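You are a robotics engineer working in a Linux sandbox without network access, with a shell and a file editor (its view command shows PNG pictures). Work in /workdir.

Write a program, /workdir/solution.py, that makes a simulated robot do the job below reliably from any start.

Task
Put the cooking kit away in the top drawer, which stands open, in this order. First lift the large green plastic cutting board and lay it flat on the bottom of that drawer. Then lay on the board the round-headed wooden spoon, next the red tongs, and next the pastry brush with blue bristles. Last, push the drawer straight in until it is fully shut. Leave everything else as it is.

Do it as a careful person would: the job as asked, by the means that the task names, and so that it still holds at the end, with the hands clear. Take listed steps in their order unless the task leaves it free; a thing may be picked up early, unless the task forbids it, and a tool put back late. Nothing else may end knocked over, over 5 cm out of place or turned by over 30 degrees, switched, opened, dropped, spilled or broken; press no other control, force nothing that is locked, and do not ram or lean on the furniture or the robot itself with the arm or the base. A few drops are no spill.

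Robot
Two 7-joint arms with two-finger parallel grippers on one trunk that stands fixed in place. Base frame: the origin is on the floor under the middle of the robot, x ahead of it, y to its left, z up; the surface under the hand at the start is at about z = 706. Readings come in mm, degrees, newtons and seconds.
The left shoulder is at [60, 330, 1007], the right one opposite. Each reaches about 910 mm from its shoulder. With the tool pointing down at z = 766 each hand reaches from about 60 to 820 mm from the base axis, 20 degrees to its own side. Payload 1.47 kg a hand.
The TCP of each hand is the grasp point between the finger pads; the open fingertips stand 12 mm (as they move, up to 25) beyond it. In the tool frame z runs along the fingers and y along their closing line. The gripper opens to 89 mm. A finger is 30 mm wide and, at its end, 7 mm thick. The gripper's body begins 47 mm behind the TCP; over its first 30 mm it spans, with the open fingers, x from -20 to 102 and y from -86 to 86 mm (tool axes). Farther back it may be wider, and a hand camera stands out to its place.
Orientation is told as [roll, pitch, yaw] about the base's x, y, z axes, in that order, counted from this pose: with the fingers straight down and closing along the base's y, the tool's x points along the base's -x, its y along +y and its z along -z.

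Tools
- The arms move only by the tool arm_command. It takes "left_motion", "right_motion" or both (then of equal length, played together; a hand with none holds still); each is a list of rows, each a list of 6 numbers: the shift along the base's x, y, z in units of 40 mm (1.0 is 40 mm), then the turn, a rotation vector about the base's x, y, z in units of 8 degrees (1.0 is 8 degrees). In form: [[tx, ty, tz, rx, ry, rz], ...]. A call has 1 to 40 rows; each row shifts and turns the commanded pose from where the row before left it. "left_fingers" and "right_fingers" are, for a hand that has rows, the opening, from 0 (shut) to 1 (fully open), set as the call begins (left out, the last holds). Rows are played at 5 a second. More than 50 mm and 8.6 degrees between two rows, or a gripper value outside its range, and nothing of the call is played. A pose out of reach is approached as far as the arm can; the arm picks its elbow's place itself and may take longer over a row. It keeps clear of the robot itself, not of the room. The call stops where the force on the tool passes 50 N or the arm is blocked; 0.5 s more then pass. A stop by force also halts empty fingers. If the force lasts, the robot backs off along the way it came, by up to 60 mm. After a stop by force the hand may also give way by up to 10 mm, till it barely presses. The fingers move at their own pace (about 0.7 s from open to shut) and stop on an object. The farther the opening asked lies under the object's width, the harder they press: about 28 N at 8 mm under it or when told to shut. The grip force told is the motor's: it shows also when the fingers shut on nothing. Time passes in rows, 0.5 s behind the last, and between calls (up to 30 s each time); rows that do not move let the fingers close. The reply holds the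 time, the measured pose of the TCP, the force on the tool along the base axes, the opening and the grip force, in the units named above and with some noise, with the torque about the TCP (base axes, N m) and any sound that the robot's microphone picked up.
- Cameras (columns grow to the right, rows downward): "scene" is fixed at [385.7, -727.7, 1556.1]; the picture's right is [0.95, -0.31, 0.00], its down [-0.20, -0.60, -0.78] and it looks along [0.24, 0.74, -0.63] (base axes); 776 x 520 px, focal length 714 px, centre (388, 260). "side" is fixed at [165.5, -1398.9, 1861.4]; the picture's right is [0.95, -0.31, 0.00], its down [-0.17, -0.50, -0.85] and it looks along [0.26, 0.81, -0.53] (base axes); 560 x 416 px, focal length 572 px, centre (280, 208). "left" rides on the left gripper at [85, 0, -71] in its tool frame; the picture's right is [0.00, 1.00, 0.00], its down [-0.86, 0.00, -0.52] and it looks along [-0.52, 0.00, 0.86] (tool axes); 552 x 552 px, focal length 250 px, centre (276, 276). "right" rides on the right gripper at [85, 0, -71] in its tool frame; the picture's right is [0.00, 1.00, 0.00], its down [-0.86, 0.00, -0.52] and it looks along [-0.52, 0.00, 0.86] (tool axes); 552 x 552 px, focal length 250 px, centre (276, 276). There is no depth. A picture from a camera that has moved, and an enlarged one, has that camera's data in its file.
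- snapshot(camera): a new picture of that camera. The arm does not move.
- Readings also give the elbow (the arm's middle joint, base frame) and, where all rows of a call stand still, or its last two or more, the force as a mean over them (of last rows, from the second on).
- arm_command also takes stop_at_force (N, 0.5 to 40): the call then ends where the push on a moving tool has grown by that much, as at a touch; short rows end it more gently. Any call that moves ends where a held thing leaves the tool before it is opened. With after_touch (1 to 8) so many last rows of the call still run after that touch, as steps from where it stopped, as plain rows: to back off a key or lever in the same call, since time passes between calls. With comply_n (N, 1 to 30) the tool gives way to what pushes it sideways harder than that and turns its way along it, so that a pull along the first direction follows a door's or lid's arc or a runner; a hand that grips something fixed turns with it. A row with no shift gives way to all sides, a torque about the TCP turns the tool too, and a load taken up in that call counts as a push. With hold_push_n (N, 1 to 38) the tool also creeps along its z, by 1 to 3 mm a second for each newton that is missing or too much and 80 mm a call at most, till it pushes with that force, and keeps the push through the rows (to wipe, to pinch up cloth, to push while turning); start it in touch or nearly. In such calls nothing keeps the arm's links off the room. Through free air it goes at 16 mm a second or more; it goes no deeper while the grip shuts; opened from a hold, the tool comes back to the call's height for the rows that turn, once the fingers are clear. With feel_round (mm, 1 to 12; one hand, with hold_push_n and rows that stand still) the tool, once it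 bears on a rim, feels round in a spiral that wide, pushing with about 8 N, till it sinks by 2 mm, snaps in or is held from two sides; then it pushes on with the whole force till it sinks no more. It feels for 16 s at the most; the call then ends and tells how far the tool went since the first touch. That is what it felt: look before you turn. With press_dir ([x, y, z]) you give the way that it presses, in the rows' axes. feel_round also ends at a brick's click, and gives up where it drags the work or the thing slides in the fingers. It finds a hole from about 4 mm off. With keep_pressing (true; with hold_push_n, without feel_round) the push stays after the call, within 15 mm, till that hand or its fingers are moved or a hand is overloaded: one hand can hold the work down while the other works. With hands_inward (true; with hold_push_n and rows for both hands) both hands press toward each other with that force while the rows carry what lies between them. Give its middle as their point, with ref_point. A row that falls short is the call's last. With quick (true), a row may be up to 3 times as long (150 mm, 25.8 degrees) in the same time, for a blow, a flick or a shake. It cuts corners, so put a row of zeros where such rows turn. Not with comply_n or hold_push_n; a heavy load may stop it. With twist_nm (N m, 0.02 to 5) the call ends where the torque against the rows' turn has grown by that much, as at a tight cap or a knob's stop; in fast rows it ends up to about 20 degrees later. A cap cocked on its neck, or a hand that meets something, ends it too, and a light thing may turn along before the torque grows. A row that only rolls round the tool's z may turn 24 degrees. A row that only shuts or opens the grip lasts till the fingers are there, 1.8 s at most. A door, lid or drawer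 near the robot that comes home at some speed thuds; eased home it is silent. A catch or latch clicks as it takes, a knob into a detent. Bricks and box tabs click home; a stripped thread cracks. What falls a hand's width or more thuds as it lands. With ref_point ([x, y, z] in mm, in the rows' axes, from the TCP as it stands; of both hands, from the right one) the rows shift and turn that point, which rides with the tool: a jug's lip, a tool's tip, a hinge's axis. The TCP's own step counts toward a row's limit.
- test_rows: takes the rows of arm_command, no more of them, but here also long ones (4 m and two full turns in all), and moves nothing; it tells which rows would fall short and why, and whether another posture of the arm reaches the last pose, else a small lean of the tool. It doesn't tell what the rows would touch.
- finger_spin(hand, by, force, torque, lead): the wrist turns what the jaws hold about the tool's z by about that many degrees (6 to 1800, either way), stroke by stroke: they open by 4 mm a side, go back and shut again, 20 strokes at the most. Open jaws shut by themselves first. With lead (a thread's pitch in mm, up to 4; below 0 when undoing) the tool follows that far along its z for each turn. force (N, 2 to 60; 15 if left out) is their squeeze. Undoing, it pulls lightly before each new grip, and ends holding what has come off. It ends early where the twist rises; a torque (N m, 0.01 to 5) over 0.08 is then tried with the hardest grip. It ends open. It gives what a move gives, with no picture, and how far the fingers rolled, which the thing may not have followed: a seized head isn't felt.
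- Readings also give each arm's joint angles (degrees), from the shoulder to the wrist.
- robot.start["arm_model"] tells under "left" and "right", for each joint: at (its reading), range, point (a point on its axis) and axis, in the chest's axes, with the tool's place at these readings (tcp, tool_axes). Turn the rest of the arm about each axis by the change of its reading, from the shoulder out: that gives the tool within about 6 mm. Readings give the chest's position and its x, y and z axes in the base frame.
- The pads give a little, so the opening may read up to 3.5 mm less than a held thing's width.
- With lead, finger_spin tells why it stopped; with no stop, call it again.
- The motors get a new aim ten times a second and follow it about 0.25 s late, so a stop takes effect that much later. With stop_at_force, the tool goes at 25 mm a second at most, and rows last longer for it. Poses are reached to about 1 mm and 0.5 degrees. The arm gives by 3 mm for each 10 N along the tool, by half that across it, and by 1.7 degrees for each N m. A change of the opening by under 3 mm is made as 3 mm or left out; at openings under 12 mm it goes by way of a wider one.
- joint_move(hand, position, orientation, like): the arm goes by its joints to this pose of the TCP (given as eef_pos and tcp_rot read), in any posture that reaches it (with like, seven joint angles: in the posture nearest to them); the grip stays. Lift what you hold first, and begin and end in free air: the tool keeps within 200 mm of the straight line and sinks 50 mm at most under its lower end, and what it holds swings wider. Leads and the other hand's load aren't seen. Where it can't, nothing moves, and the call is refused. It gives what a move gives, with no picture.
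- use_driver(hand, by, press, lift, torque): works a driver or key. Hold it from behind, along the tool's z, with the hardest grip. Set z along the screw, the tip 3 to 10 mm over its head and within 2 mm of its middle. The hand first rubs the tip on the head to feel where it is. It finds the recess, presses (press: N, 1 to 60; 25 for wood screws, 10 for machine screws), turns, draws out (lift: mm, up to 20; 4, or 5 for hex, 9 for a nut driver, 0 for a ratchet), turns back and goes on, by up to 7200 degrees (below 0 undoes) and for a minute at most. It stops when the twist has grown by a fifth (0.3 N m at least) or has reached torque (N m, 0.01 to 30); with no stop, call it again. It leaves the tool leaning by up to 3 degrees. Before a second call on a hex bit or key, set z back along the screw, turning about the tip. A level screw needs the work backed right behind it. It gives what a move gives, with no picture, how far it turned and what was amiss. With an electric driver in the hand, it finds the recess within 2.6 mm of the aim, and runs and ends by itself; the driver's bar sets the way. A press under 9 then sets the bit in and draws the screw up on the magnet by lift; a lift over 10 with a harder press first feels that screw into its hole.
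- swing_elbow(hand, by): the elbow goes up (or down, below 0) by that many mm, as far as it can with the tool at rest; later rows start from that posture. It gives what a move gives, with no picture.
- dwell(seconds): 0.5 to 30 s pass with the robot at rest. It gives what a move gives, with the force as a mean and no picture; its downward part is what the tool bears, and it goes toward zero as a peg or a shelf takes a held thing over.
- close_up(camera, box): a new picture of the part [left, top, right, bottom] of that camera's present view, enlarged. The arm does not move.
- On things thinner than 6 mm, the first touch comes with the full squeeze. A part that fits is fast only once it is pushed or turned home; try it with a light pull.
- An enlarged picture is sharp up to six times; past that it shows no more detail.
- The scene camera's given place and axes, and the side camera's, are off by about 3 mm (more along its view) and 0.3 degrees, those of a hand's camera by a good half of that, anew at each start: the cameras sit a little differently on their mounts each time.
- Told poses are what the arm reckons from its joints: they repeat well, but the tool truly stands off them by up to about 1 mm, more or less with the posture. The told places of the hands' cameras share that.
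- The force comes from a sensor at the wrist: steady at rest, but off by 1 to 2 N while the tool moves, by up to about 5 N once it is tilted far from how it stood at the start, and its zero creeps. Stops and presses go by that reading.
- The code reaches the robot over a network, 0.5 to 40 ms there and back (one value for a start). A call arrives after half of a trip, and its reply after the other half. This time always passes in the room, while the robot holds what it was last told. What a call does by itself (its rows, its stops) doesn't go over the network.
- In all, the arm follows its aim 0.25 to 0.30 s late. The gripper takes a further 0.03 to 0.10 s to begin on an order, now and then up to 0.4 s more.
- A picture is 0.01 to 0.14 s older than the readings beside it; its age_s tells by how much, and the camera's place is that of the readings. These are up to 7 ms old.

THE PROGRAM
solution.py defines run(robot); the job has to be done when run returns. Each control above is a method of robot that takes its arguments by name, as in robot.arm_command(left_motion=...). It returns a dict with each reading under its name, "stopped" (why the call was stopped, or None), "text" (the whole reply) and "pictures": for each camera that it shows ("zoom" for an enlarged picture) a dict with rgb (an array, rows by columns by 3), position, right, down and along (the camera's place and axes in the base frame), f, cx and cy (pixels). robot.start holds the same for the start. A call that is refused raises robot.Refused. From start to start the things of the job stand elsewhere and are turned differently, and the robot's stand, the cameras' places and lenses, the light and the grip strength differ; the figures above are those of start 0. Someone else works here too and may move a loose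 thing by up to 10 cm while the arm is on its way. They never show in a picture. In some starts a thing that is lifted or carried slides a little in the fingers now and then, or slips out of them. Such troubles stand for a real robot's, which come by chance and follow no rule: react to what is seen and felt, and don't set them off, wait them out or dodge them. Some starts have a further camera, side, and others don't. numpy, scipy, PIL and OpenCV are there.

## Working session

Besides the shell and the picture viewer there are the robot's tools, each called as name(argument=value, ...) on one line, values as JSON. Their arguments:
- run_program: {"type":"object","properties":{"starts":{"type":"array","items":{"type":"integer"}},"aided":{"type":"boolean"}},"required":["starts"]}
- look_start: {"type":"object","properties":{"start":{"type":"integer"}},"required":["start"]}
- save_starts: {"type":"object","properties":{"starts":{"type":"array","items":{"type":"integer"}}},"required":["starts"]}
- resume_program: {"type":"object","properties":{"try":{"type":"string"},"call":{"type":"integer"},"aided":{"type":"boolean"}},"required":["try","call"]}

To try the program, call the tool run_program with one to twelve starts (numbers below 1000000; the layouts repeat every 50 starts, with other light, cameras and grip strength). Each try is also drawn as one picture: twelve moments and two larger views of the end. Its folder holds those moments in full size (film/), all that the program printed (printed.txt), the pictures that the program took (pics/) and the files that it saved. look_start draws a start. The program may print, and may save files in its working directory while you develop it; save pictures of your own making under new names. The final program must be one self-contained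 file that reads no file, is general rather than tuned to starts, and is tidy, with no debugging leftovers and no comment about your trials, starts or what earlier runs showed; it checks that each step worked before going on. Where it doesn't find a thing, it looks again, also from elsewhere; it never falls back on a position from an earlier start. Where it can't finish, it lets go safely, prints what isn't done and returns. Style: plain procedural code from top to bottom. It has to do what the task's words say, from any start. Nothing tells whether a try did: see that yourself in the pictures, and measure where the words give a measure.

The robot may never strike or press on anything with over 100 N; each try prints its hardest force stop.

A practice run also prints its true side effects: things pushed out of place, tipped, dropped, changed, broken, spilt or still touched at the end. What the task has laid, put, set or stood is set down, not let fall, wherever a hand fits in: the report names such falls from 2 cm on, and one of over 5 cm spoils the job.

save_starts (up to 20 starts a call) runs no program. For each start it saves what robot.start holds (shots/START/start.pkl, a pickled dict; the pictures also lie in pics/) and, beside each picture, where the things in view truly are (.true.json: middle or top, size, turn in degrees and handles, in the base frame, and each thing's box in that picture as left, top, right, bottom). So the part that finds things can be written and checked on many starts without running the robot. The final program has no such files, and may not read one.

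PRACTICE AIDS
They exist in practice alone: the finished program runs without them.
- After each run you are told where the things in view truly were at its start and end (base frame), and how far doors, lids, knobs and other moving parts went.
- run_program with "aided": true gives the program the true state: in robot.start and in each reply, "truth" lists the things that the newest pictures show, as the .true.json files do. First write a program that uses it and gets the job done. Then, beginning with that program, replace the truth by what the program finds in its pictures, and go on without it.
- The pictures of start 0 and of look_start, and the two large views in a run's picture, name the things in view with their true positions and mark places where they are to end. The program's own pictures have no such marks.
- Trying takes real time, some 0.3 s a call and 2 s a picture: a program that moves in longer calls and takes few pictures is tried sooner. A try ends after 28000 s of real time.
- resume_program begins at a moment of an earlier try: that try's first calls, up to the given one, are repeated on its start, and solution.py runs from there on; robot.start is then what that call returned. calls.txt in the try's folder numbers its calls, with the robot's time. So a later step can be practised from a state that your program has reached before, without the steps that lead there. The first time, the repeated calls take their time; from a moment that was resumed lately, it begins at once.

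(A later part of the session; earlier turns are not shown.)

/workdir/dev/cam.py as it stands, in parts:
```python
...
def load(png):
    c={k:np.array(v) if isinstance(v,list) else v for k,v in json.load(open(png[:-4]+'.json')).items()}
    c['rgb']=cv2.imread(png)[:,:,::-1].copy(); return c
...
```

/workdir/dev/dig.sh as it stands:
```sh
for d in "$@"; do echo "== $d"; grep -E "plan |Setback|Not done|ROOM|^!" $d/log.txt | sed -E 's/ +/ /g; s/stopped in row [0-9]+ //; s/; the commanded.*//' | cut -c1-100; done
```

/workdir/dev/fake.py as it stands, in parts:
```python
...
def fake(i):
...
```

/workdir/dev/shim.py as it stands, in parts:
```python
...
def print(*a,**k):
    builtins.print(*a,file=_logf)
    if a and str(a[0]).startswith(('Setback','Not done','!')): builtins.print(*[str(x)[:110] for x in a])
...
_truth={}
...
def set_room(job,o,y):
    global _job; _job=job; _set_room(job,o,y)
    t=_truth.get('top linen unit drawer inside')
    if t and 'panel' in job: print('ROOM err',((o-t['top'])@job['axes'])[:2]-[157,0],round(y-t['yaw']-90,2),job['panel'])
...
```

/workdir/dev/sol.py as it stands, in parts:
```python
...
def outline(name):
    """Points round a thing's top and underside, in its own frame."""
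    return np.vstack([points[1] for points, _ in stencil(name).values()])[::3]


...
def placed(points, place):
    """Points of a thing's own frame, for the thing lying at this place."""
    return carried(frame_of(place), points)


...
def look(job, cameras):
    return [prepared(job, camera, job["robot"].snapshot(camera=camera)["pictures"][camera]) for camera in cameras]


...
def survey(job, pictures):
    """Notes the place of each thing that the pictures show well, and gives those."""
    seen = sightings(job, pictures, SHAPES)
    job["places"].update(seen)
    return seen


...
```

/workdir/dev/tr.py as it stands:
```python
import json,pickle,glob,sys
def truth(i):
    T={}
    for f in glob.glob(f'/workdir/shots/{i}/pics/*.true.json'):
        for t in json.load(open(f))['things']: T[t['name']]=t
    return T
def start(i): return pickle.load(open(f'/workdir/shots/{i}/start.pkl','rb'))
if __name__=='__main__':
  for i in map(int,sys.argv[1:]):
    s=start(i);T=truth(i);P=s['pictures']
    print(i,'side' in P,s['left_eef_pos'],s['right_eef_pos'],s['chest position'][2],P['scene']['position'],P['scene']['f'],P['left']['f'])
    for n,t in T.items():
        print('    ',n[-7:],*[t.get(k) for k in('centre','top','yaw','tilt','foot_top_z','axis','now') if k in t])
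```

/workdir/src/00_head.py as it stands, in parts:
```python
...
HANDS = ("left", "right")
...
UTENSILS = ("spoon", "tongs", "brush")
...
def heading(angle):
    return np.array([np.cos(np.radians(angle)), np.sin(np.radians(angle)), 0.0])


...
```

```bash
cd /workdir; sh dev/dig.sh runs/024_start25 | head -16; grep -E "see spoon" runs/024_start25/log.txt | sed -E 's/ +/ /g' | sed -n '3,9p' | cut -c1-170; for s in 17 34 39 24; do echo "-- $s"; grep -B4 -A0 "met something" runs/024_start$s/log.txt | sed -E 's/ +/ /g' | cut -c1-130 | grep -v "^--" | tail -3; grep -A8 "met something" runs/024_start$s/log.txt | grep "see" | sed -E 's/ +/ /g' | cut -c1-150 | head -4; done; ls runs/024_start25/pics | tail -4
```

```text
== runs/024_start25
ROOM err [-3.2 -3.2] 0.23 -436.0
 plan spoon 4.4 ('left', -5, 40, '[-71.3 -2. 716.5 89.9 0. ]', 39)
 plan spoon 0.7 ('left', -5, 40, '[-71. -2.1 716.5 90. 0. ]', 42)
Setback: the spoon has moved.
 plan spoon 12.1 ('right', -140, 60, '[ 130. -120. 850. 8.2 0. ]', 40)
 plan spoon 0.4 None
Setback: the spoon can't be taken from here.
 plan spoon 4.8 ('right', -140, 60, '[ 130. -120. 850. 8.2 0. ]', 40)
 plan spoon 0.6 None
Setback: the spoon can't be taken from here.
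 plan spoon 4.6 ('right', -140, 60, '[ 130. -120. 850. 8.2 0. ]', 40)
 plan spoon 0.6 None
Setback: the spoon can't be taken from here.
 plan spoon 4.2 ('right', -140, 60, '[100. -90. 850. -21.8 0. ]', 64)
 plan spoon 0.7 None
 see spoon [206.6 -71. 850. -5.5 0. ] 0.99 err [ 0.7 -0.7] -0.3 true [205.9 -70.3 858. ] tilt 0 z [850.0, 866.0] @35
 see spoon [204.5 -72.7 850. -4.4 0. ] 0.99 err [-1.3 -2.5] 0.8 true [205.9 -70.3 858. ] tilt 0 z [850.0, 866.0] @37
 see spoon [208.4 -70.5 850. -4.7 0. ] 0.87 err [2.4 0. ] 0.5 true [205.9 -70.3 858. ] tilt 0 z [850.0, 866.0] @41
 see spoon [225.8 -10.2 850. -6. 0. ] 0.97 err [ 2.7 -0.5] 1.2 true [223.2 -9.3 858. ] tilt 13 z [845.0, 871.0] @48
 see spoon [221.7 -11.7 850. -6.8 0. ] 1.0 err [-1.1 -2.6] 0.4 true [223.2 -9.3 858. ] tilt 13 z [845.0, 871.0] @52
 see spoon [225.3 -10. 850. -7. 0. ] 0.99 err [ 2.2 -0.4] 0.2 true [223.2 -9.3 858. ] tilt 13 z [845.0, 871.0] @58
 see spoon [221.8 -11.7 850. -6.8 0. ] 1.0 err [-1.1 -2.6] 0.5 true [223.2 -9.3 858. ] tilt 13 z [845.0, 871.0] @62
-- 17
 [193] 355s arm r [-102.7 -52. 753.3] t40 y-11 F [-0. -1.7 3.7] w 38.0 0.0 q [ 47 37 -10 110 -77 25 121] 
 [194] 356s arm r [-102.9 -52.2 752.8] t40 y-11 F [-0.9 -2.1 1.4] w 38.0 0.1 q [ 47 37 -10 110 -77 25 121] stopped in row 3 (right
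Setback: the fingers met something above the brush.
 see board [-127.8 4.6 705.5 89.7 0. ] 0.86 err [-2. -0.1] -0.2 true [-127.7 2.6 711. ] tilt 0 z [705.0, 716.0] @68
 see spoon [ 330.7 -106. 850. -174.4 0. ] 0.99 err [-1.5 -0.5] -0.4 true [ 329.2 -106.7 858. ] tilt 13 z [845.0, 871.0] @68
 see tongs [ 148.1 -189.7 850. -0.3 0. ] 0.87 err [3.9 2.8] -0.3 true [ 154.2 -178.6 865. ] tilt 0 z [850.0, 880.0] @68
 see brush [ 98.9 -297.6 850. 22.6 0. ] 0.96 err [ 2.5 -1.1] -0.3 true [ 96.1 -297.5 856. ] tilt 3 z [849.0, 863.0] @68
-- 34
 [43] 90s arm l [123.9 -61.7 884.9] t40 y7 F [ 0.3 -0.2 1.3] w 28.5 0.1 q [ 23 65 2 45 -35 40 52] 
 [44] 92s arm l [124. -61.6 884.6] t40 y7 F [ 0.2 -0.1 1.7] w 28.5 0.0 q [ 23 65 3 44 -34 40 51] stopped in row 5 (left hand): the
Setback: the fingers met something above the spoon.
 see board [-126.9 2.2 705.5 90.2 0. ] 0.84 err [-0.7 -0.8] 0.2 true [-126.1 1.5 711. ] tilt 0 z [705.0, 716.0] @48
 see spoon [ 259.6 -69.1 850. -173.2 0. ] 0.98 err [3.7 2.5] -0.3 true [262.9 -66.1 858. ] tilt 0 z [850.0, 866.0] @48
 see tongs [ 143.9 -188.2 850. -0. 0. ] 0.85 err [-3.1 -1.9] -0.1 true [ 157. -172.2 865. ] tilt 0 z [850.0, 880.0] @48
 see brush [ 78.8 -284.1 850. -9.3 0. ] 0.88 err [-2.1 -2.2] -0.4 true [ 81.2 -282.3 856. ] tilt 0 z [850.0, 861.0] @48
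-- 39
 [68] 143s arm r [ 124.8 -231.6 912. ] t15 y2 F [0.4 1.1 0.2] w 50.0 0.0 q [ 8 50 8 57 -10 59 14] 
 [69] 144s arm r [ 125.2 -231.3 903.1] t15 y3 F [0.4 0.6 1.8] w 50.0 0.1 q [ 8 50 7 58 -10 58 14] stopped in row 4 (right hand): t
Setback: the fingers met something above the tongs.
 see board [-123.2 1.5 705.5 90.1 0. ] 0.58 err [ 2.5 -0.2] 0.0 true [-123. 4. 711.] tilt 0 z [705.0, 716.0] @73
 see spoon [-73.9 -6.1 716.5 89.9 0. ] 1.0 err [-3.2 2.9] -0.2 true [-71. -2.9 724. ] tilt 0 z [716.0, 732.0] @73
 see tongs [ 246. -216.3 850. -8. 0. ] 0.85 err [-2. -3.8] -0.1 true [ 260.4 -200.4 865. ] tilt 2 z [849.0, 881.0] @73
 see brush [ 83.8 -315.1 850. 9. 0. ] 0.95 err [-2. -1.1] -0.1 true [ 85.6 -313.6 856. ] tilt 0 z [850.0, 861.0] @73
-- 24
 [94] 188s arm r [ 63.7 -288. 887.5] t15 y23 F [-0.4 0. 3.9] w 38.8 0.6 q [ 15 37 -22 86 26 49 -42] 
 [95] 189s arm r [ 64. -288.6 887.5] t15 y22 F [-1.2 0.2 2.3] w 38.4 0.1 q [ 15 37 -23 86 26 49 -42] stopped in row 4 (right hand)
Setback: the fingers met something above the brush.
 see board [-121.9 5.6 705.5 90.2 0. ] 0.54 err [-0.9 4.1] 0.3 true [-126. 4.8 711. ] tilt 0 z [705.0, 716.0] @99
 see spoon [-70.8 1.9 716.5 89.4 0. ] 0.94 err [ 4.2 -3.2] -0.6 true [-74. -2.3 724. ] tilt 0 z [716.0, 732.0] @99
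 see tongs None 0.0 
 see brush [ 143.2 -286.6 850. -157. 0. ] 0.97 err [-0.9 -0.7] 1.1 true [ 142.6 -287.6 856. ] tilt 1 z [849.0, 863.0] @99
157_right.json
157_right.png
158_scene.json
158_scene.png
```

```bash
cd /workdir; ls runs/024_start25/pics | head -40 | tr '\n' ' '; cat dev/mont.py | head -20; python3 - <<'E'
import sys; sys.path.insert(0,'dev')
from tr import *; from wire import W
import numpy as np
o,R=W(25);o=o+R[:,0]*157
for k,t in truth(25).items():
    c=(np.array(t.get('centre',t.get('top')))-o)@R
    print(k,c.round(),t.get('size'),t.get('yaw'),t.get('foot_top_z'))
E
```

```text
000_left.json 000_left.png 000_right.json 000_right.png 000_scene.json 000_scene.png 000_side.json 000_side.png 004_left.json 004_left.png 005_right.json 005_right.png 006_scene.json 006_scene.png 007_scene.json 007_scene.png 008_side.json 008_side.png 010_left.json 010_left.png 011_scene.json 011_scene.png 025_left.json 025_left.png 026_scene.json 026_scene.png 027_side.json 027_side.png 042_left.json 042_left.png 043_scene.json 043_scene.png 044_scene.json 044_scene.png 045_side.json 045_side.png 049_left.json 049_left.png 050_scene.json 050_scene.png import sys,cv2,numpy as np
def mont(files,out,cols,w=None,labels=None):
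    ims=[]
    for i,f in enumerate(files):
        im=cv2.imread(f) if isinstance(f,str) else f.copy()
        if im is None: im=np.zeros((100,100,3),np.uint8)
        if w: im=cv2.resize(im,(w,int(im.shape[0]*w/im.shape[1])),interpolation=cv2.INTER_AREA if w<im.shape[1] else cv2.INTER_CUBIC)
        cv2.putText(im,labels[i] if labels else (f[-28:] if isinstance(f,str) else str(i)),(4,16),0,0.5,(0,255,255),1)
        ims.append(im)
    H=max(i.shape[0] for i in ims);W=max(i.shape[1] for i in ims)
    rows=(len(ims)+cols-1)//cols
    o=np.zeros((H*rows,W*cols,3),np.uint8)
    for k,i in enumerate(ims): o[k//cols*H:k//cols*H+i.shape[0],k%cols*W:k%cols*W+i.shape[1]]=i
    cv2.imwrite(out,o)
if __name__=='__main__':
    mont(sys.argv[4:],sys.argv[1],int(sys.argv[2]),int(sys.argv[3]))
plastic board [200. 109. 917.] [380.0, 260.0, 11.0] -90.0 [907.0, 926.0]
top linen unit drawer inside [-157.    0.  706.] [507.0, 506.0] -90.0 None
wooden spoon [203. -72. 858.] [299.0, 48.0, 16.0] -5.0 [850.0, 866.0]
tongs [ 155. -176.  865.] [269.0, 45.0, 30.0] 0.0 [850.0, 880.0]
pastry brush [  87. -303.  856.] [206.0, 36.0, 11.0] 13.0 [850.0, 861.0]
top linen unit drawer [-225.    0.  725.] None None None
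```

```bash
cd /workdir; ls runs/024_start25/pics/*right.png | tr '\n' ' '; P=runs/024_start25/pics; python3 dev/mont.py v/m.png 2 620 $P/049_left.png $(ls $P/*right.png | sed -n 3p)
```

```text
runs/024_start25/pics/000_right.png runs/024_start25/pics/005_right.png runs/024_start25/pics/069_right.png runs/024_start25/pics/079_right.png runs/024_start25/pics/089_right.png runs/024_start25/pics/098_right.png runs/024_start25/pics/107_right.png runs/024_start25/pics/116_right.png runs/024_start25/pics/125_right.png runs/024_start25/pics/133_right.png runs/024_start25/pics/141_right.png runs/024_start25/pics/149_right.png runs/024_start25/pics/157_right.png 
```

View /workdir/v/m.png

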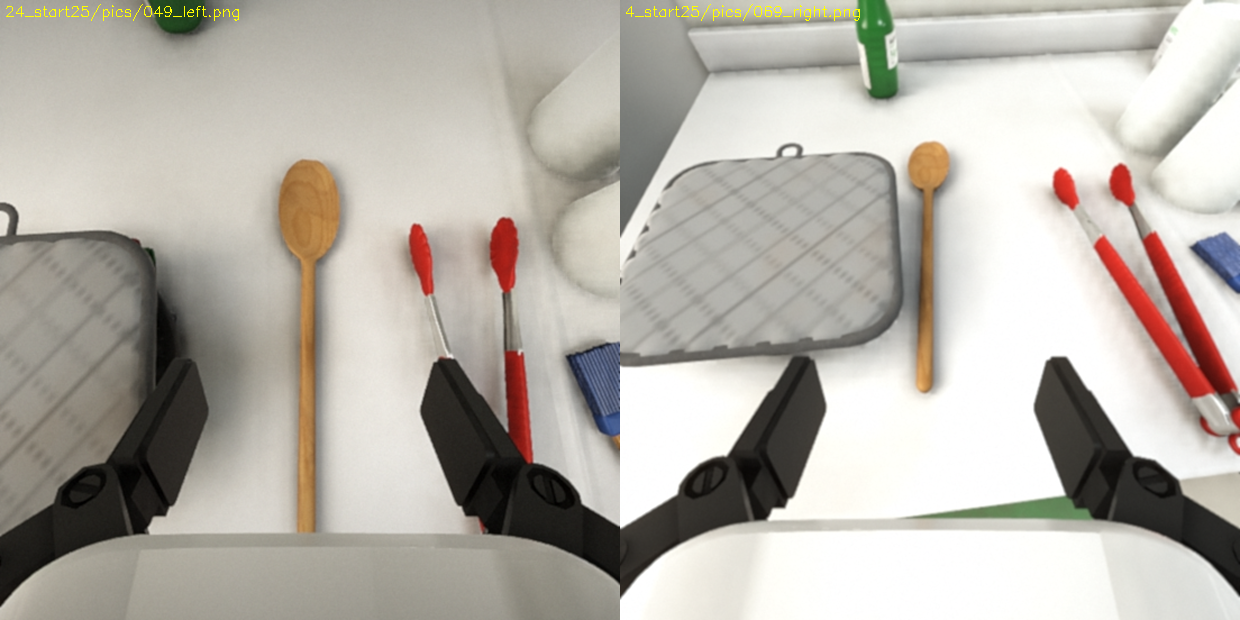

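```bash
cd /workdir; tail -12 runs/020_start18/log.txt | cut -c1-200; cd dev; cat > t_far.py <<'E'
from fake import *
for i in (16,18,22,38,35):
    job=fake(i); print(i,{h:job['arms'][h]['shoulder'][:2].round() for h in HANDS})
    for n in UTENSILS:
        pl=job['places'][n]; P=placed(outline(n),pl)
        print('   ',n,pl[[0,1,3]],[round(np.linalg.norm((P-job['arms'][h]['shoulder'])[:,:2],axis=1).min()) for h in HANDS])
E
python3 t_far.py; cd ..; python3 dev/mont.py v/m.png 2 700 shots/{16,18,22,38}/pics/000_scene.png
```

```text
! x the right hand fell short of its aim
! 20 12 -5 1051 [0. 0. 0. 0.]
  [23] 31s arm r [222.5 -89.4 988.8] t40 y13 F [0.  0.5 0.5] w 0.0 22.7 q [ 15  68 -10  25  11  47  -3]   
! x the right hand fell short of its aim
! 20 35 -10 1051 [0. 0. 0. 0.]
  [26] 34s arm r [248.1 -84.6 962.8] t48 y13 F [0.2 0.2 0. ] w 0.0 22.4 q [ 15  75 -11  22  13  36  -3]   
  [27] 36s arm r [249.5 -84.  951.7] t49 y13 F [1.  0.3 1.6] w 0.0 22.6 q [13 74 -2 25  2 32  0]  stopped in row 6 (right hand): the force on the tool changed by as much as was asked; the commanded po
   TRUE brush [ 120. -251.  857.] yaw 0.0 tilt 4 [849.0, 864.0] 28 in tool [-179.1  134.3  -59.3]
  [30] 41s arm r [185.9 -99.6 915.2] t48 y13 F [0.4 0.2 0.7] w 0.0 22.5 q [14 50 -1 75  3  7 -2]   
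   TRUE brush [ 120. -251.  857.] yaw 0.0 tilt 4 [849.0, 864.0] 31 in tool [-108.6  133.2  -33.4]
  [32] 42s arm r [185.2 -98.4 976.5] t48 y12 F [0.4 0.3 0.2] w 0.0 23.1 q [15 45 -2 74  2 14 -1]   
! 12 25 -15 1051 [0. 0. 0. 0.]
16 {'left': array([-660.,  329.]), 'right': array([-660., -331.])}
    spoon [383. -92.  -8.] [981, 932]
    tongs [ 240.  -187.7  176. ] [901, 772]
    brush [  80. -294.   15.] [910, 642]
18 {'left': array([-610.,  379.]), 'right': array([-610., -281.])}
    spoon [410. -27. 103.] [1013, 1037]
    tongs [ 156.  -174.3 -176. ] [822, 637]
    brush [ 120. -251.    0.] [888, 630]
22 {'left': array([-610.,  429.]), 'right': array([-610., -231.])}
    spoon [394. -90. 110.] [1022, 975]
    tongs [ 38.5 -84.3  93. ] [717, 644]
    brush [ 120. -251.    0.] [924, 629]
38 {'left': array([-861.,  -76.]), 'right': array([-394., -542.])}
    spoon [355.7 -21.9 -96. ] [1185, 818]
    tongs [141.6 -85.1 149. ] [870, 641]
    brush [  94.7 -267.3  159. ] [875, 491]
35 {'left': array([-610.,  379.]), 'right': array([-610., -281.])}
    spoon [ 190. -121.    0.] [819, 670]
    tongs [262.6 -31.3 173. ] [825, 770]
    brush [  72. -254.  -17.] [840, 587]
```

View /workdir/v/m.png

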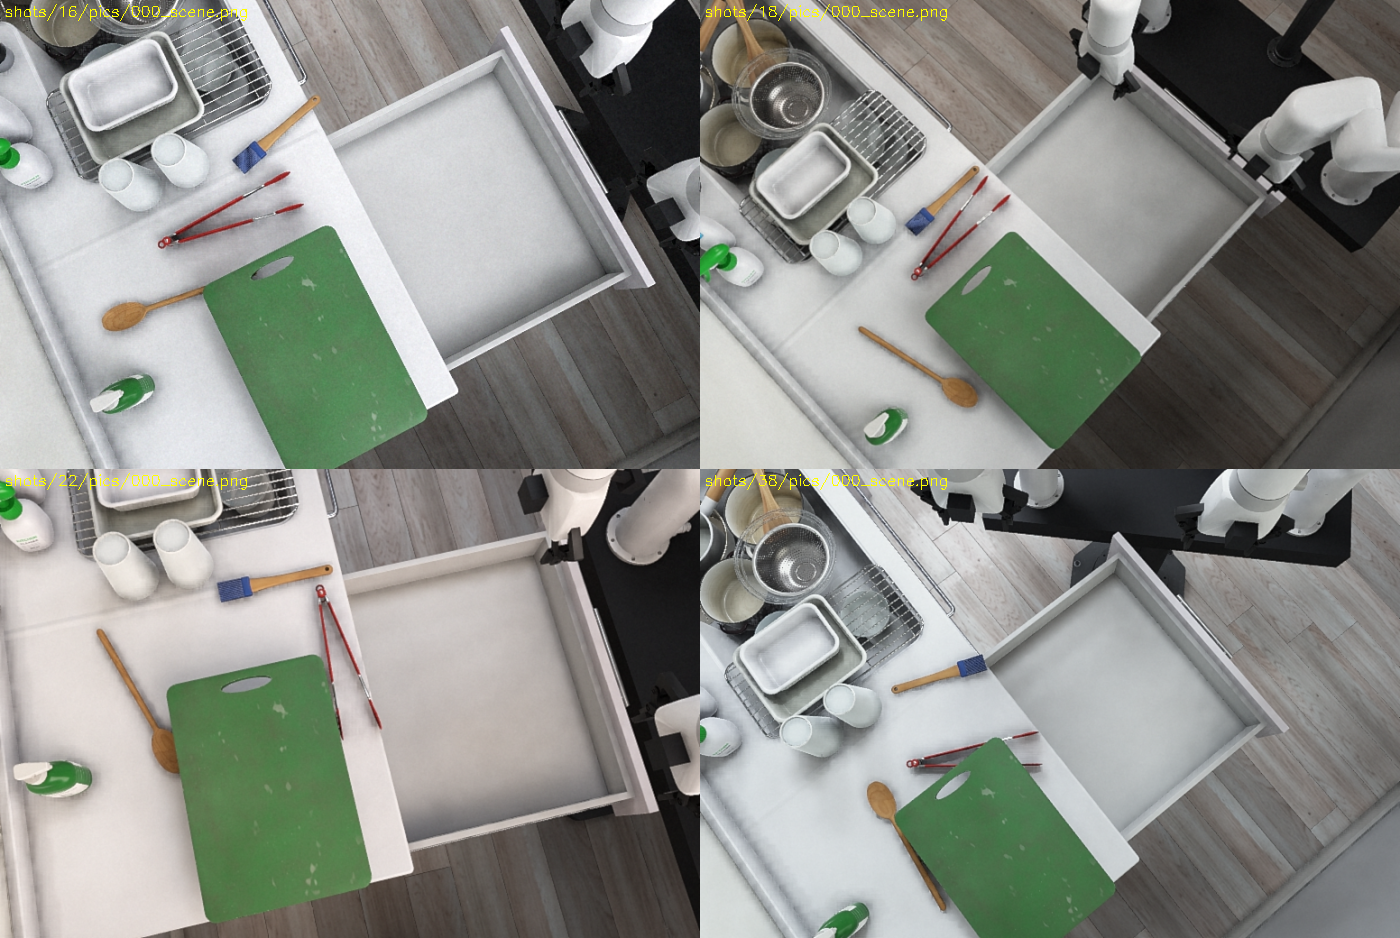

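```bash
cd /workdir; echo "ATTEMPTS=2" > dev/x5.py; ./mk dev/x5.py; cat >> dev/shim.py <<'E'

def resume_setup(done=('room','board')):
    """patches so that a resumed run goes on after the given steps"""
    import pickle
    g=globals(); run0=g['_run']
    def find_drawer(job):
        job['robot'].snapshot(camera='scene')
        t=_truth['top linen unit drawer inside']; yaw=t['yaw']+90
        job['panel']=-439.0; set_room(job,np.array([*t['top'][:2],0.])+157*heading(yaw),yaw); job['pile']=np.array([200,109.])
        survey(job,look(job,['scene']))
        for s in done[1:]: job['done'].append(s)
        if 'hook' in g: g['hook'](job)
        return True
    def _run(robot):
        st=pickle.load(open('/workdir/shots/0/start.pkl','rb'))
        for k in ('arm_model','chest axes','chest position'): robot.start.setdefault(k,st[k])
        robot.start['pictures']={'scene':None}
        run0(robot)
    g['find_drawer']=find_drawer; g['_run']=_run
E
```

```text
1292 solution.py
```

run_program(starts=[16,18,22,38,35], aided=true)

```text
start 16: the program ran to its end; ended at 83 s after 41 calls; force stops 0; side effects: none; picture: runs/025_start16/film.png
truly, at the start (base frame, mm): plastic board middle [920.0, 110.0, 917.0], turned -90.0 degrees; top linen unit drawer inside top [563.0, 1.0, 706.0], turned -90.0 degrees; wooden spoon middle [1103.0, -91.0, 858.0], turned -8.0 degrees; tongs middle [949.0, -200.0, 865.0], turned 176.0 degrees; pastry brush middle [800.0, -293.0, 856.0], turned 15.0 degrees; top linen unit drawer middle [495.0, 1.0, 725.0], slid to 450.0 (shut 0.0, open 495.0)
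truly, at the end (base frame, mm): plastic board middle [586.0, -1.0, 711.0], turned -90.0 degrees; top linen unit drawer inside top [563.0, 1.0, 706.0], turned -90.0 degrees; wooden spoon middle [1103.0, -91.0, 858.0], turned -8.0 degrees; tongs middle [949.0, -200.0, 865.0], turned 176.0 degrees; pastry brush middle [800.0, -293.0, 856.0], turned 15.0 degrees; top linen unit drawer middle [496.0, 1.0, 725.0], slid to 449.8 (shut 0.0, open 495.0)
truly, parts that move: top linen unit drawer slides from 0 (shut) to 495 (open) mm: 450 at the start, 449.8 to 450 on the way, 449.8 at the end; second linen unit drawer slides from 0 (shut) to 495 (open) mm: 0 at the start, 0 to 0 on the way, 0 at the end
Setback: neither arm can reach the spoon.
Setback: neither arm can reach the spoon.
Not done: lay the spoon on the board; lay the tongs on the board; lay the brush on the board; see that all lie

start 18: the program ran to its end; ended at 86 s after 45 calls; force stops 0; side effects: none; picture: runs/025_start18/film.png
truly, at the start (base frame, mm): plastic board middle [870.0, 60.0, 917.0], turned -90.0 degrees; top linen unit drawer inside top [513.0, -49.0, 706.0], turned -90.0 degrees; wooden spoon middle [1080.0, -76.0, 858.0], turned 103.0 degrees; tongs middle [817.0, -238.0, 865.0], turned -176.0 degrees; pastry brush middle [790.0, -300.0, 857.0], turned 0.0 degrees; top linen unit drawer middle [445.0, -49.0, 725.0], slid to 450.0 (shut 0.0, open 495.0)
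truly, at the end (base frame, mm): plastic board middle [525.0, -44.0, 711.0], turned -91.0 degrees; top linen unit drawer inside top [513.0, -49.0, 706.0], turned -90.0 degrees; wooden spoon middle [1080.0, -76.0, 858.0], turned 103.0 degrees; tongs middle [817.0, -238.0, 865.0], turned -176.0 degrees; pastry brush middle [790.0, -300.0, 857.0], turned 0.0 degrees; top linen unit drawer middle [446.0, -49.0, 725.0], slid to 449.9 (shut 0.0, open 495.0)
truly, parts that move: top linen unit drawer slides from 0 (shut) to 495 (open) mm: 450 at the start, 449.9 to 450 on the way, 449.9 at the end; soap dispenser pump slides from 0 (shut) to 13 (open) mm: -0 at the start, -0 to -0 on the way, -0 at the end; second linen unit drawer slides from 0 (shut) to 495 (open) mm: 0 at the start, 0 to 0 on the way, 0 at the end
Setback: stopped in row 5 (left hand): the held thing left the tool; the commanded pose is now the measured on
Setback: neither arm can reach the spoon.
Setback: neither arm can reach the spoon.
Not done: lay the spoon on the board; lay the tongs on the board; lay the brush on the board; see that all lie

start 22: the program ran to its end; ended at 86 s after 45 calls; force stops 0; side effects: none; picture: runs/025_start22/film.png
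truly, at the start (base frame, mm): plastic board middle [870.0, 10.0, 917.0], turned -90.0 degrees; top linen unit drawer inside top [513.0, -99.0, 706.0], turned -90.0 degrees; wooden spoon middle [1064.0, -189.0, 858.0], turned 110.0 degrees; tongs middle [694.0, -174.0, 865.0], turned 93.0 degrees; pastry brush middle [790.0, -350.0, 857.0], turned 0.0 degrees; top linen unit drawer middle [445.0, -99.0, 725.0], slid to 450.0 (shut 0.0, open 495.0)
truly, at the end (base frame, mm): plastic board middle [518.0, -97.0, 711.0], turned -89.0 degrees; top linen unit drawer inside top [513.0, -99.0, 706.0], turned -90.0 degrees; wooden spoon middle [1064.0, -189.0, 858.0], turned 110.0 degrees; tongs middle [694.0, -174.0, 865.0], turned 93.0 degrees; pastry brush middle [790.0, -350.0, 857.0], turned 0.0 degrees; top linen unit drawer middle [445.0, -99.0, 725.0], slid to 450.0 (shut 0.0, open 495.0)
truly, parts that move: top linen unit drawer slides from 0 (shut) to 495 (open) mm: 450 at the start, 449.9 to 450 on the way, 450 at the end; second linen unit drawer slides from 0 (shut) to 495 (open) mm: 0 at the start, 0 to 0 on the way, 0 at the end
Setback: stopped in row 3 (right hand): the held thing left the tool; the commanded pose is now the measured o
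Setback: neither arm can reach the spoon.
Setback: neither arm can reach the spoon.
Not done: lay the spoon on the board; lay the tongs on the board; lay the brush on the board; see that all lie

start 38: the program ran to its end; ended at 117 s after 64 calls; force stops 0; side effects: none; picture: runs/025_start38/film.png
truly, at the start (base frame, mm): plastic board middle [941.0, -290.0, 917.0], turned -135.0 degrees; top linen unit drawer inside top [611.0, -114.0, 706.0], turned -135.0 degrees; wooden spoon middle [958.0, -492.0, 858.0], turned -141.0 degrees; tongs middle [746.0, -379.0, 865.0], turned 104.0 degrees; pastry brush middle [600.0, -481.0, 856.0], turned 114.0 degrees; top linen unit drawer middle [563.0, -67.0, 725.0], slid to 450.0 (shut 0.0, open 495.0); glass tumbler middle [515.0, -611.0, 901.0], turned -135.0 degrees; glass tumbler middle [459.0, -676.0, 901.0], turned -135.0 degrees
truly, at the end (base frame, mm): plastic board middle [632.0, -136.0, 711.0], turned -135.0 degrees; top linen unit drawer inside top [611.0, -114.0, 706.0], turned -135.0 degrees; wooden spoon middle [958.0, -492.0, 858.0], turned -141.0 degrees; tongs middle [746.0, -379.0, 865.0], turned 104.0 degrees; pastry brush middle [600.0, -481.0, 856.0], turned 114.0 degrees; top linen unit drawer middle [563.0, -67.0, 725.0], slid to 449.9 (shut 0.0, open 495.0); glass tumbler middle [515.0, -611.0, 901.0], turned -135.0 degrees
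truly, parts that move: top linen unit drawer slides from 0 (shut) to 495 (open) mm: 450 at the start, 449.9 to 450 on the way, 449.9 at the end; soap dispenser pump slides from 0 (shut) to 13 (open) mm: -0 at the start, -0 to -0 on the way, -0 at the end; second linen unit drawer slides from 0 (shut) to 495 (open) mm: 0 at the start, 0 to 0 on the way, 0 at the end
Setback: the board has moved.
Setback: neither arm can reach the spoon.
Setback: neither arm can reach the spoon.
Not done: lay the spoon on the board; lay the tongs on the board; lay the brush on the board; see that all lie

start 35: the program ran to its end; ended at 165 s after 87 calls; force stops 0; side effects: none; picture: runs/025_start35/film.png
truly, at the start (base frame, mm): plastic board middle [870.0, 60.0, 917.0], turned -90.0 degrees; top linen unit drawer inside top [513.0, -49.0, 706.0], turned -90.0 degrees; wooden spoon middle [860.0, -170.0, 858.0], turned 0.0 degrees; tongs middle [921.0, -93.0, 865.0], turned 173.0 degrees; pastry brush middle [742.0, -303.0, 856.0], turned -17.0 degrees; top linen unit drawer middle [445.0, -49.0, 725.0], slid to 450.0 (shut 0.0, open 495.0)
truly, at the end (base frame, mm): plastic board middle [541.0, -55.0, 711.0], turned -90.0 degrees; top linen unit drawer inside top [513.0, -49.0, 706.0], turned -90.0 degrees; wooden spoon middle [592.0, -58.0, 724.0], turned -90.0 degrees; tongs middle [921.0, -93.0, 865.0], turned 173.0 degrees; pastry brush middle [742.0, -303.0, 856.0], turned -17.0 degrees; top linen unit drawer middle [446.0, -49.0, 725.0], slid to 449.9 (shut 0.0, open 495.0)
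truly, parts that move: top linen unit drawer slides from 0 (shut) to 495 (open) mm: 450 at the start, 449.9 to 450 on the way, 449.9 at the end; soap dispenser pump slides from 0 (shut) to 13 (open) mm: -0 at the start, -0 to -0 on the way, -0 at the end; second linen unit drawer slides from 0 (shut) to 495 (open) mm: 0 at the start, 0 to 0 on the way, 0 at the end; third linen unit drawer slides from 0 (shut) to 495 (open) mm: 0 at the start, 0 to 0 on the way, 0 at the end
Setback: stopped in row 22 (right hand): the held thing left the tool; the commanded pose is now the measured 
Setback: neither arm can reach the tongs.
Setback: neither arm can reach the tongs.
Not done: lay the tongs on the board; lay the brush on the board; see that all lies in its place; shut the dra
```

```bash
cd /workdir; for s in 18 22; do echo "-- $s"; grep -B3 -A9 "^Setback: stopped" runs/025_start$s/log.txt | grep -E "\[[0-9]+\] |see board" | sed -E 's/ +/ /g' | cut -c1-150; done; echo -- 38; grep -B8 -A1 "has moved" runs/025_start38/log.txt | grep -E "\[[0-9]+\] |see board" | sed -E 's/ +/ /g' | cut -c1-150; grep "see board" runs/025_start38/log.txt | sed -E 's/ +/ /g' | cut -c1-150; for s in 16 18 22 38 35; do tail -7 runs/025_start$s/calls.txt | cut -c1-50 | tr '\n' '|'; echo; done; head -30 runs/025_start16/calls.txt | cut -c1-60 | tail -14
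```

```text
-- 18
 [29] 57s arm l [-253.6 -0.4 758.9] t51 y-1 F [-0.4 -0.4 -5. ] w 58.9 1.0 q [ 49 27 10 128 -101 46 57] 
 [30] 60s arm l [-237.6 -2.7 752.3] t31 y-1 F [-2.2 0.7 5.1] w 58.9 16.8 q [ 38 28 12 124 -78 28 28] 
 [31] 62s arm l [-256.8 2.3 822.4] t24 y-1 F [-0.2 -0.3 0.2] w 57.6 0.1 q [ 29 16 22 128 -52 31 3] stopped in row 5 (left hand): the held thing left t
 [32] 64s arm l [-256.4 2.9 881.5] t24 y-1 F [ 0.1 -0.4 0. ] w 57.6 0.0 q [ 27 8 25 128 -40 36 -8] 
 [33] 66s arm l [-257.5 2.4 1058.9] t24 y-1 F [ 0.3 -0.3 -0.2] w 57.6 0.0 q [ 27 -5 27 113 -20 59 -29] 
 see board [-147.1 7.9 705.5 -90.3 0. ] 0.85 err [-3.5 -3.8] 0.5 true [-143.3 4.4 711. ] tilt 0 z [705.0, 716.0] @35
 [36] 71s joi l [-340.8 437.8 1237.1] t35 y-10 F [ 0. -0.4 0.1] w 57.6 0.0 q [ -9 -56 -8 126 8 78 -25] like [-10 -56 -8 126 8 78 -25] 
 [37] 73s arm l [-340.1 437.1 1237.3] t35 y-10 F [-0.2 -0.2 0.1] w 88.8 0.0 q [ -9 -56 -8 126 8 78 -25] 
 [38] 75s joi r [-230.4 -8.7 1060.9] t30 y36 F [ 0.2 -0.3 0.2] w 88.8 0.0 q [ 35 -24 1 136 0 38 0] like [ 36 -24 0 136 0 37 0] 
-- 22
 [30] 59s arm r [-255.3 -0.8 758.4] t51 y1 F [ 0.5 0.2 -5.1] w 58.0 1.2 q [ 46 13 -1 151 -124 40 73] 
 [31] 62s arm r [-240.1 1.4 746.1] t29 y1 F [-1.4 0.1 0. ] w 66.2 8.4 q [ 38 17 -8 141 -103 12 41] 
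 [32] 64s arm r [-249.8 -0.8 789.8] t28 y2 F [-1.2 -0.3 -4.8] w 58.3 1.3 q [ 38 6 -8 148 -82 12 19] stopped in row 3 (right hand): the held thing left
 [33] 66s arm r [-249.6 -1.9 873.9] t27 y2 F [-0. -0.2 0.2] w 58.3 0.0 q [ 40 -11 -7 152 -48 21 -15] 
 [34] 68s arm r [-249.9 -0.3 1059.5] t27 y2 F [-0.1 -0.4 -0.5] w 58.3 0.0 q [ 50 -28 -8 136 -27 54 -36] 
 see board [-147.1 0.5 705.5 90.8 0. ] 0.92 err [8.6 0.6] 0.1 true [-147.8 9.1 711. ] tilt 0 z [705.0, 716.0] @36
 [37] 73s joi r [-232.2 -13.9 1060.8] t30 y29 F [0. 0. 0.] w 58.3 0.0 q [ 29 -32 0 142 0 40 0] like [ 29 -32 0 142 0 40 0] 
 [38] 75s arm r [-232.2 -13.8 1060.8] t30 y29 F [-0.2 -0.2 -0.4] w 88.9 0.1 q [ 29 -32 0 142 0 40 0] 
 see board [-149.5 11.2 705.5 90.8 0. ] 0.99 err [-2.1 -1.7] 0.0 true [-147.8 9.1 711. ] tilt 0 z [705.0, 716.0] @40
-- 38
 [14] 28s arm r [ 62.8 107. 916.6] t89 y2 F [ 2.3 1.4 -0.7] w 11.2 27.9 q [ 31 66 -13 57 -91 67 34] 
 [15] 30s arm r [ 62.6 107. 916.4] t89 y2 F [ 2. 1.6 -0.7] w 11.2 27.8 q [ 31 66 -13 57 -91 67 34] 
 [16] 32s arm r [ 7.1 106.3 917.4] t89 y1 F [ 1.6 0.7 -1.5] w 11.2 28.0 q [ 36 61 -12 65 -90 72 37] 
 [17] 34s arm r [ 7.5 106.1 914.9] t86 y1 F [ 1.3 0.4 -0.7] w 30.0 0.2 q [ 35 60 -10 65 -88 70 36] 
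 [18] 37s arm r [ 57.4 107.4 913.9] t86 y1 F [ 1.2 0.2 -0.7] w 30.0 0.0 q [ 31 65 -11 57 -88 66 32] 
 [19] 38s arm r [ 58.4 106.6 915.3] t90 y1 F [ 1.1 0.7 -0.4] w 11.2 27.1 q [ 32 66 -14 58 -91 67 35] 
 [20] 39s arm r [ 58.3 106.6 915.4] t90 y1 F [ 1.5 0.6 -0.4] w 11.2 28.0 q [ 32 66 -14 58 -91 67 35] 
 see board [190.5 106.5 912. 89.5 0. ] 0.35 err [ 3.4 47.3] -0.6 true [143.2 109.8 916. ] tilt 1 z [907.0, 925.0] @23
 [24] 42s arm r [ 58.2 106.6 915.4] t90 y1 F [ 1.3 0.5 -0.4] w 11.2 27.2 q [ 32 66 -14 58 -91 67 35] 
 see board [200. 109.9 912. 90.8 0. ] 0.87 err [1.4 0.3] 0.7 true [199.8 111.3 917. ] tilt 1 z [907.0, 926.0] @7
 see board [202. 108.2 912. 90.6 0. ] 0.82 err [3.1 2.3] 0.5 true [199.8 111.3 917. ] tilt 1 z [907.0, 926.0] @10
 see board [190.5 106.5 912. 89.5 0. ] 0.35 err [ 3.4 47.3] -0.6 true [143.2 109.8 916. ] tilt 1 z [907.0, 925.0] @23
 see board [144.2 107.5 912. 89.7 0. ] 0.9 err [2.4 1. ] -0.4 true [143.2 109.8 916. ] tilt 2 z [907.0, 925.0] @30
 see board [146.5 106.8 912. 89.6 0. ] 0.92 err [3. 3.3] -0.5 true [143.2 109.8 916. ] tilt 2 z [907.0, 925.0] @34
 see board [143.6 108.6 912. 89.6 0. ] 0.84 err [0.5 1.2] 0.6 true [142.5 109.1 916. ] tilt 1 z [907.0, 926.0] @47
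 see board [-126. 3.1 705.5 89.8 0. ] 0.82 err [-1.8 1.5] -0.2 true [-127.5 1.4 711. ] tilt 0 z [705.0, 716.0] @59
 see board [-128.5 -1.5 705.5 89.5 0. ] 0.66 err [ 2.9 -0.9] -0.5 true [-127.5 1.4 711. ] tilt 0 z [705.0, 716.0] @61
 see board [-128.4 -1.6 705.5 89.5 0. ] 0.66 err [ 2.9 -0.9] -0.5 true [-127.5 1.4 711. ] tilt 0 z [705.0, 716.0] @63
35 69.7 s snapshot|36 69.9 s snapshot|37 73.0 s snapshot|38 73.3 s snapshot|39 76.4 s snapshot|40 76.7 s snapshot|41 82.5 s joint_move|
39 74.6 s snapshot|40 74.8 s snapshot|41 77.8 s snapshot|42 78.0 s snapshot|43 81.2 s snapshot|44 81.4 s snapshot|45 86.4 s joint_move|
39 74.7 s snapshot|40 74.9 s snapshot|41 77.8 s snapshot|42 78.1 s snapshot|43 81.2 s snapshot|44 81.5 s snapshot|45 86.5 s joint_move|
58 105.2 s snapshot|59 105.4 s snapshot|60 108.3 s snapshot|61 108.5 s snapshot|62 111.7 s snapshot|63 111.9 s snapshot|64 117.2 s joint_move|
81 147.9 s snapshot|82 153.0 s arm_command|83 153.0 s snapshot|84 153.2 s snapshot|85 156.9 s snapshot|86 157.2 s snapshot|87 164.6 s joint_move|
17 33.9 s arm_command
18 36.5 s arm_command
19 37.5 s arm_command
20 38.9 s arm_command
21 38.9 s snapshot
22 39.1 s snapshot
23 39.3 s snapshot
24 42.2 s arm_command
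25 48.1 s arm_command
26 50.9 s arm_command
27 52.3 s arm_command
28 53.9 s arm_command
29 57.2 s arm_command
30 60.2 s arm_command
```

```bash
cd /workdir; for s in 18 22 16; do echo "-- $s"; grep -E "\[(1[0-9]|2[0-9]|3[0-2])\] " runs/025_start$s/log.txt | sed -E 's/ +/ /g; s/ q \[[^]]*\]//' | cut -c1-100 | tail -12; done; for d in runs/02[2345]_*; do echo -n "$(basename $d) "; grep -E "see board.* 705.5" $d/log.txt | head -1 | sed -E 's/.*true \[ *([-0-9.]+) +([-0-9.]+).*/\1/' | tr '\n' ' '; grep -m1 ROOM $d/log.txt | sed -E 's/ +/ /g' | cut -c9-20| tr '\n' ';'; done
```

```text
-- 18
 [18] 35s arm l [ 55.6 106.6 913.9] t86 y-1 F [-0.1 -0.3 0. ] w 30.1 0.0 
 [19] 36s arm l [ 55.4 106.6 916. ] t90 y0 F [ 1. 0.6 -0.9] w 11.2 27.6 
 [20] 37s arm l [ 55.1 106.3 916.1] t90 y0 F [ 0.5 0.6 -1. ] w 11.2 27.8 
 [24] 41s arm l [ 54.7 106.6 952.8] t87 y-1 F [ -0.1 -0.2 -10. ] w 11.2 27.8 
 [25] 48s arm l [-235.2 -0.1 893.8] t51 y-0 F [ 0.1 -0.1 -9.7] w 11.2 27.7 
 [26] 50s arm l [-236.6 0.1 849.9] t51 y-0 F [ 0. -0.4 -9. ] w 10.9 27.6 stopped in row 11 (left han
 [27] 52s arm l [-232.8 -0.7 854. ] t50 y-1 F [-0.9 -0.5 -5.1] w 22.4 2.0 
 [28] 53s arm l [-239. -0.4 879. ] t51 y0 F [-0.8 0.2 -5.2] w 59.2 1.7 
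 [29] 57s arm l [-253.6 -0.4 758.9] t51 y-1 F [-0.4 -0.4 -5. ] w 58.9 1.0 
 [30] 60s arm l [-237.6 -2.7 752.3] t31 y-1 F [-2.2 0.7 5.1] w 58.9 16.8 
 [31] 62s arm l [-256.8 2.3 822.4] t24 y-1 F [-0.2 -0.3 0.2] w 57.6 0.1 stopped in row 5 (left hand)
 [32] 64s arm l [-256.4 2.9 881.5] t24 y-1 F [ 0.1 -0.4 0. ] w 57.6 0.0 
-- 22
 [18] 35s arm r [ 9.1 108. 916.3] t85 y0 F [ 0.2 0.3 -0.1] w 29.9 0.0 
 [19] 37s arm r [ 61.8 106. 913.9] t86 y0 F [-0.2 0.6 -0.2] w 29.9 0.0 
 [20] 38s arm r [ 61.4 107. 915.9] t90 y0 F [ 2.7 0.8 -0.3] w 11.2 27.1 
 [21] 40s arm r [ 60.6 107.4 915.6] t90 y0 F [1.4 0.2 0.7] w 11.2 27.2 
 [25] 44s arm r [ 60.7 107.5 955.5] t88 y1 F [ -0.2 0.6 -10.4] w 11.2 27.3 
 [26] 50s arm r [-237.4 -0.9 890.3] t50 y0 F [ -0.1 0.2 -10.3] w 11.2 27.5 
 [27] 53s arm r [-237.6 0.9 849.4] t50 y1 F [-0.3 0.1 -7.7] w 10.8 27.2 stopped in row 10 (right han
 [28] 54s arm r [-233.7 0.6 852.9] t50 y1 F [-0.4 0.5 -5.8] w 22.3 2.1 
 [29] 56s arm r [-238.8 0.9 878.7] t50 y1 F [-0.5 0.9 -4.8] w 58.0 1.3 
 [30] 59s arm r [-255.3 -0.8 758.4] t51 y1 F [ 0.5 0.2 -5.1] w 58.0 1.2 
 [31] 62s arm r [-240.1 1.4 746.1] t29 y1 F [-1.4 0.1 0. ] w 66.2 8.4 
 [32] 64s arm r [-249.8 -0.8 789.8] t28 y2 F [-1.2 -0.3 -4.8] w 58.3 1.3 stopped in row 3 (right han
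-- 16
 [18] 36s arm l [ 64.4 110.7 916.3] t86 y-0 F [ 0. -0.6 1. ] w 30.0 0.3 
 [19] 38s arm l [ 64.1 110.1 915.7] t90 y-0 F [-0.1 1.7 1.1] w 11.6 28.2 
 [20] 39s arm l [ 64. 109.2 915.5] t90 y-0 F [0.3 1.7 1.3] w 11.6 28.0 
 [24] 42s arm l [ 61.5 110. 952.5] t88 y-1 F [-0.1 -0.6 -9.8] w 11.2 27.8 
 [25] 48s arm l [-236.2 0. 892.7] t51 y-1 F [ 0.1 -0.4 -9.1] w 11.2 27.9 
 [26] 51s arm l [-237. 0.2 850.3] t50 y-0 F [-0.4 -0. -7.4] w 10.8 27.8 stopped in row 11 (left hand
 [27] 52s arm l [-233. -0.2 853.3] t50 y-1 F [-0.7 -0.7 -4.6] w 22.4 1.9 
 [28] 54s arm l [-239. -0.3 879.7] t50 y0 F [-0.3 -1.1 -5.1] w 58.8 1.2 
 [29] 57s arm l [-255.6 -0.5 759.4] t50 y-1 F [-0.2 -0.9 -4.5] w 59.2 1.7 
 [30] 60s arm l [-240. -1.2 745.9] t28 y-2 F [ 0.2 -0.2 0.4] w 58.4 0.0 
 [31] 64s arm l [-252.8 1.4 1060.1] t28 y-1 F [ 0.1 -0.2 0.3] w 58.4 0.0 
 [32] 66s joi l [-383.5 389.9 1237.7] t35 y-10 F [ 0.1 -0.3 0.1] w 58.4 0.0 like [-10 -56 -8 126 8 7
022_start10 -125.4  [-1.6 1.2] ;022_start11 -126.8  [-1.2 1.8] ;022_start12 -124.4  [-2.6 0.1] ;022_start13 -115.1  [-8. -0.7] ;022_start14 -125.8  [0.8 1.9] -;022_start2 -170.5  [-3.5 9.7] ;022_start4 -125.2  [-3.8 -2.8];022_start8 -124.8  [-0.2 2.6] ;023_start15 -125.8  [-3.2 -0.1];023_start17 -125.8  [0.8 1.5] -;023_start19 -126.2  [-1.8 0.7] ;023_start20 -123.2  [-0.6 2.4] ;023_start23 -126.3  [-1.7 -2.4];023_start26 -114.7  [-4.4 -2.7];023_start27 -127.  [-4. -0.] -;023_start28 -127.4  [-3.6 1.2] ;023_start30 -125.4  [-0.5 1.4] ;023_start36 -125.9  [-7.1 2.7] ;024_start17 -127.7  [0.7 1.3] 0;024_start24 -126.  [-0. 1.2] 0;024_start25 -122.8  [-3.2 -3.2];024_start26 -114.6  [-4.4 -2.7];024_start33 -126.2  [ 1.1 -1.5];024_start34 -126.1  [-1.9 -4.5];024_start36 -117.9  [-6.1 2.7] ;024_start39 -123.  [-4. -3.] -;025_start16 -126.5  [-7.5 -1.1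];025_start18 -143.3  [-1.7 0.7] ;025_start22 -147.8  [-4.2 -7.2];025_start35 -126.4  [-2.6 -8.3];025_start38 -127.5  [ 0.9 -2. ];
```

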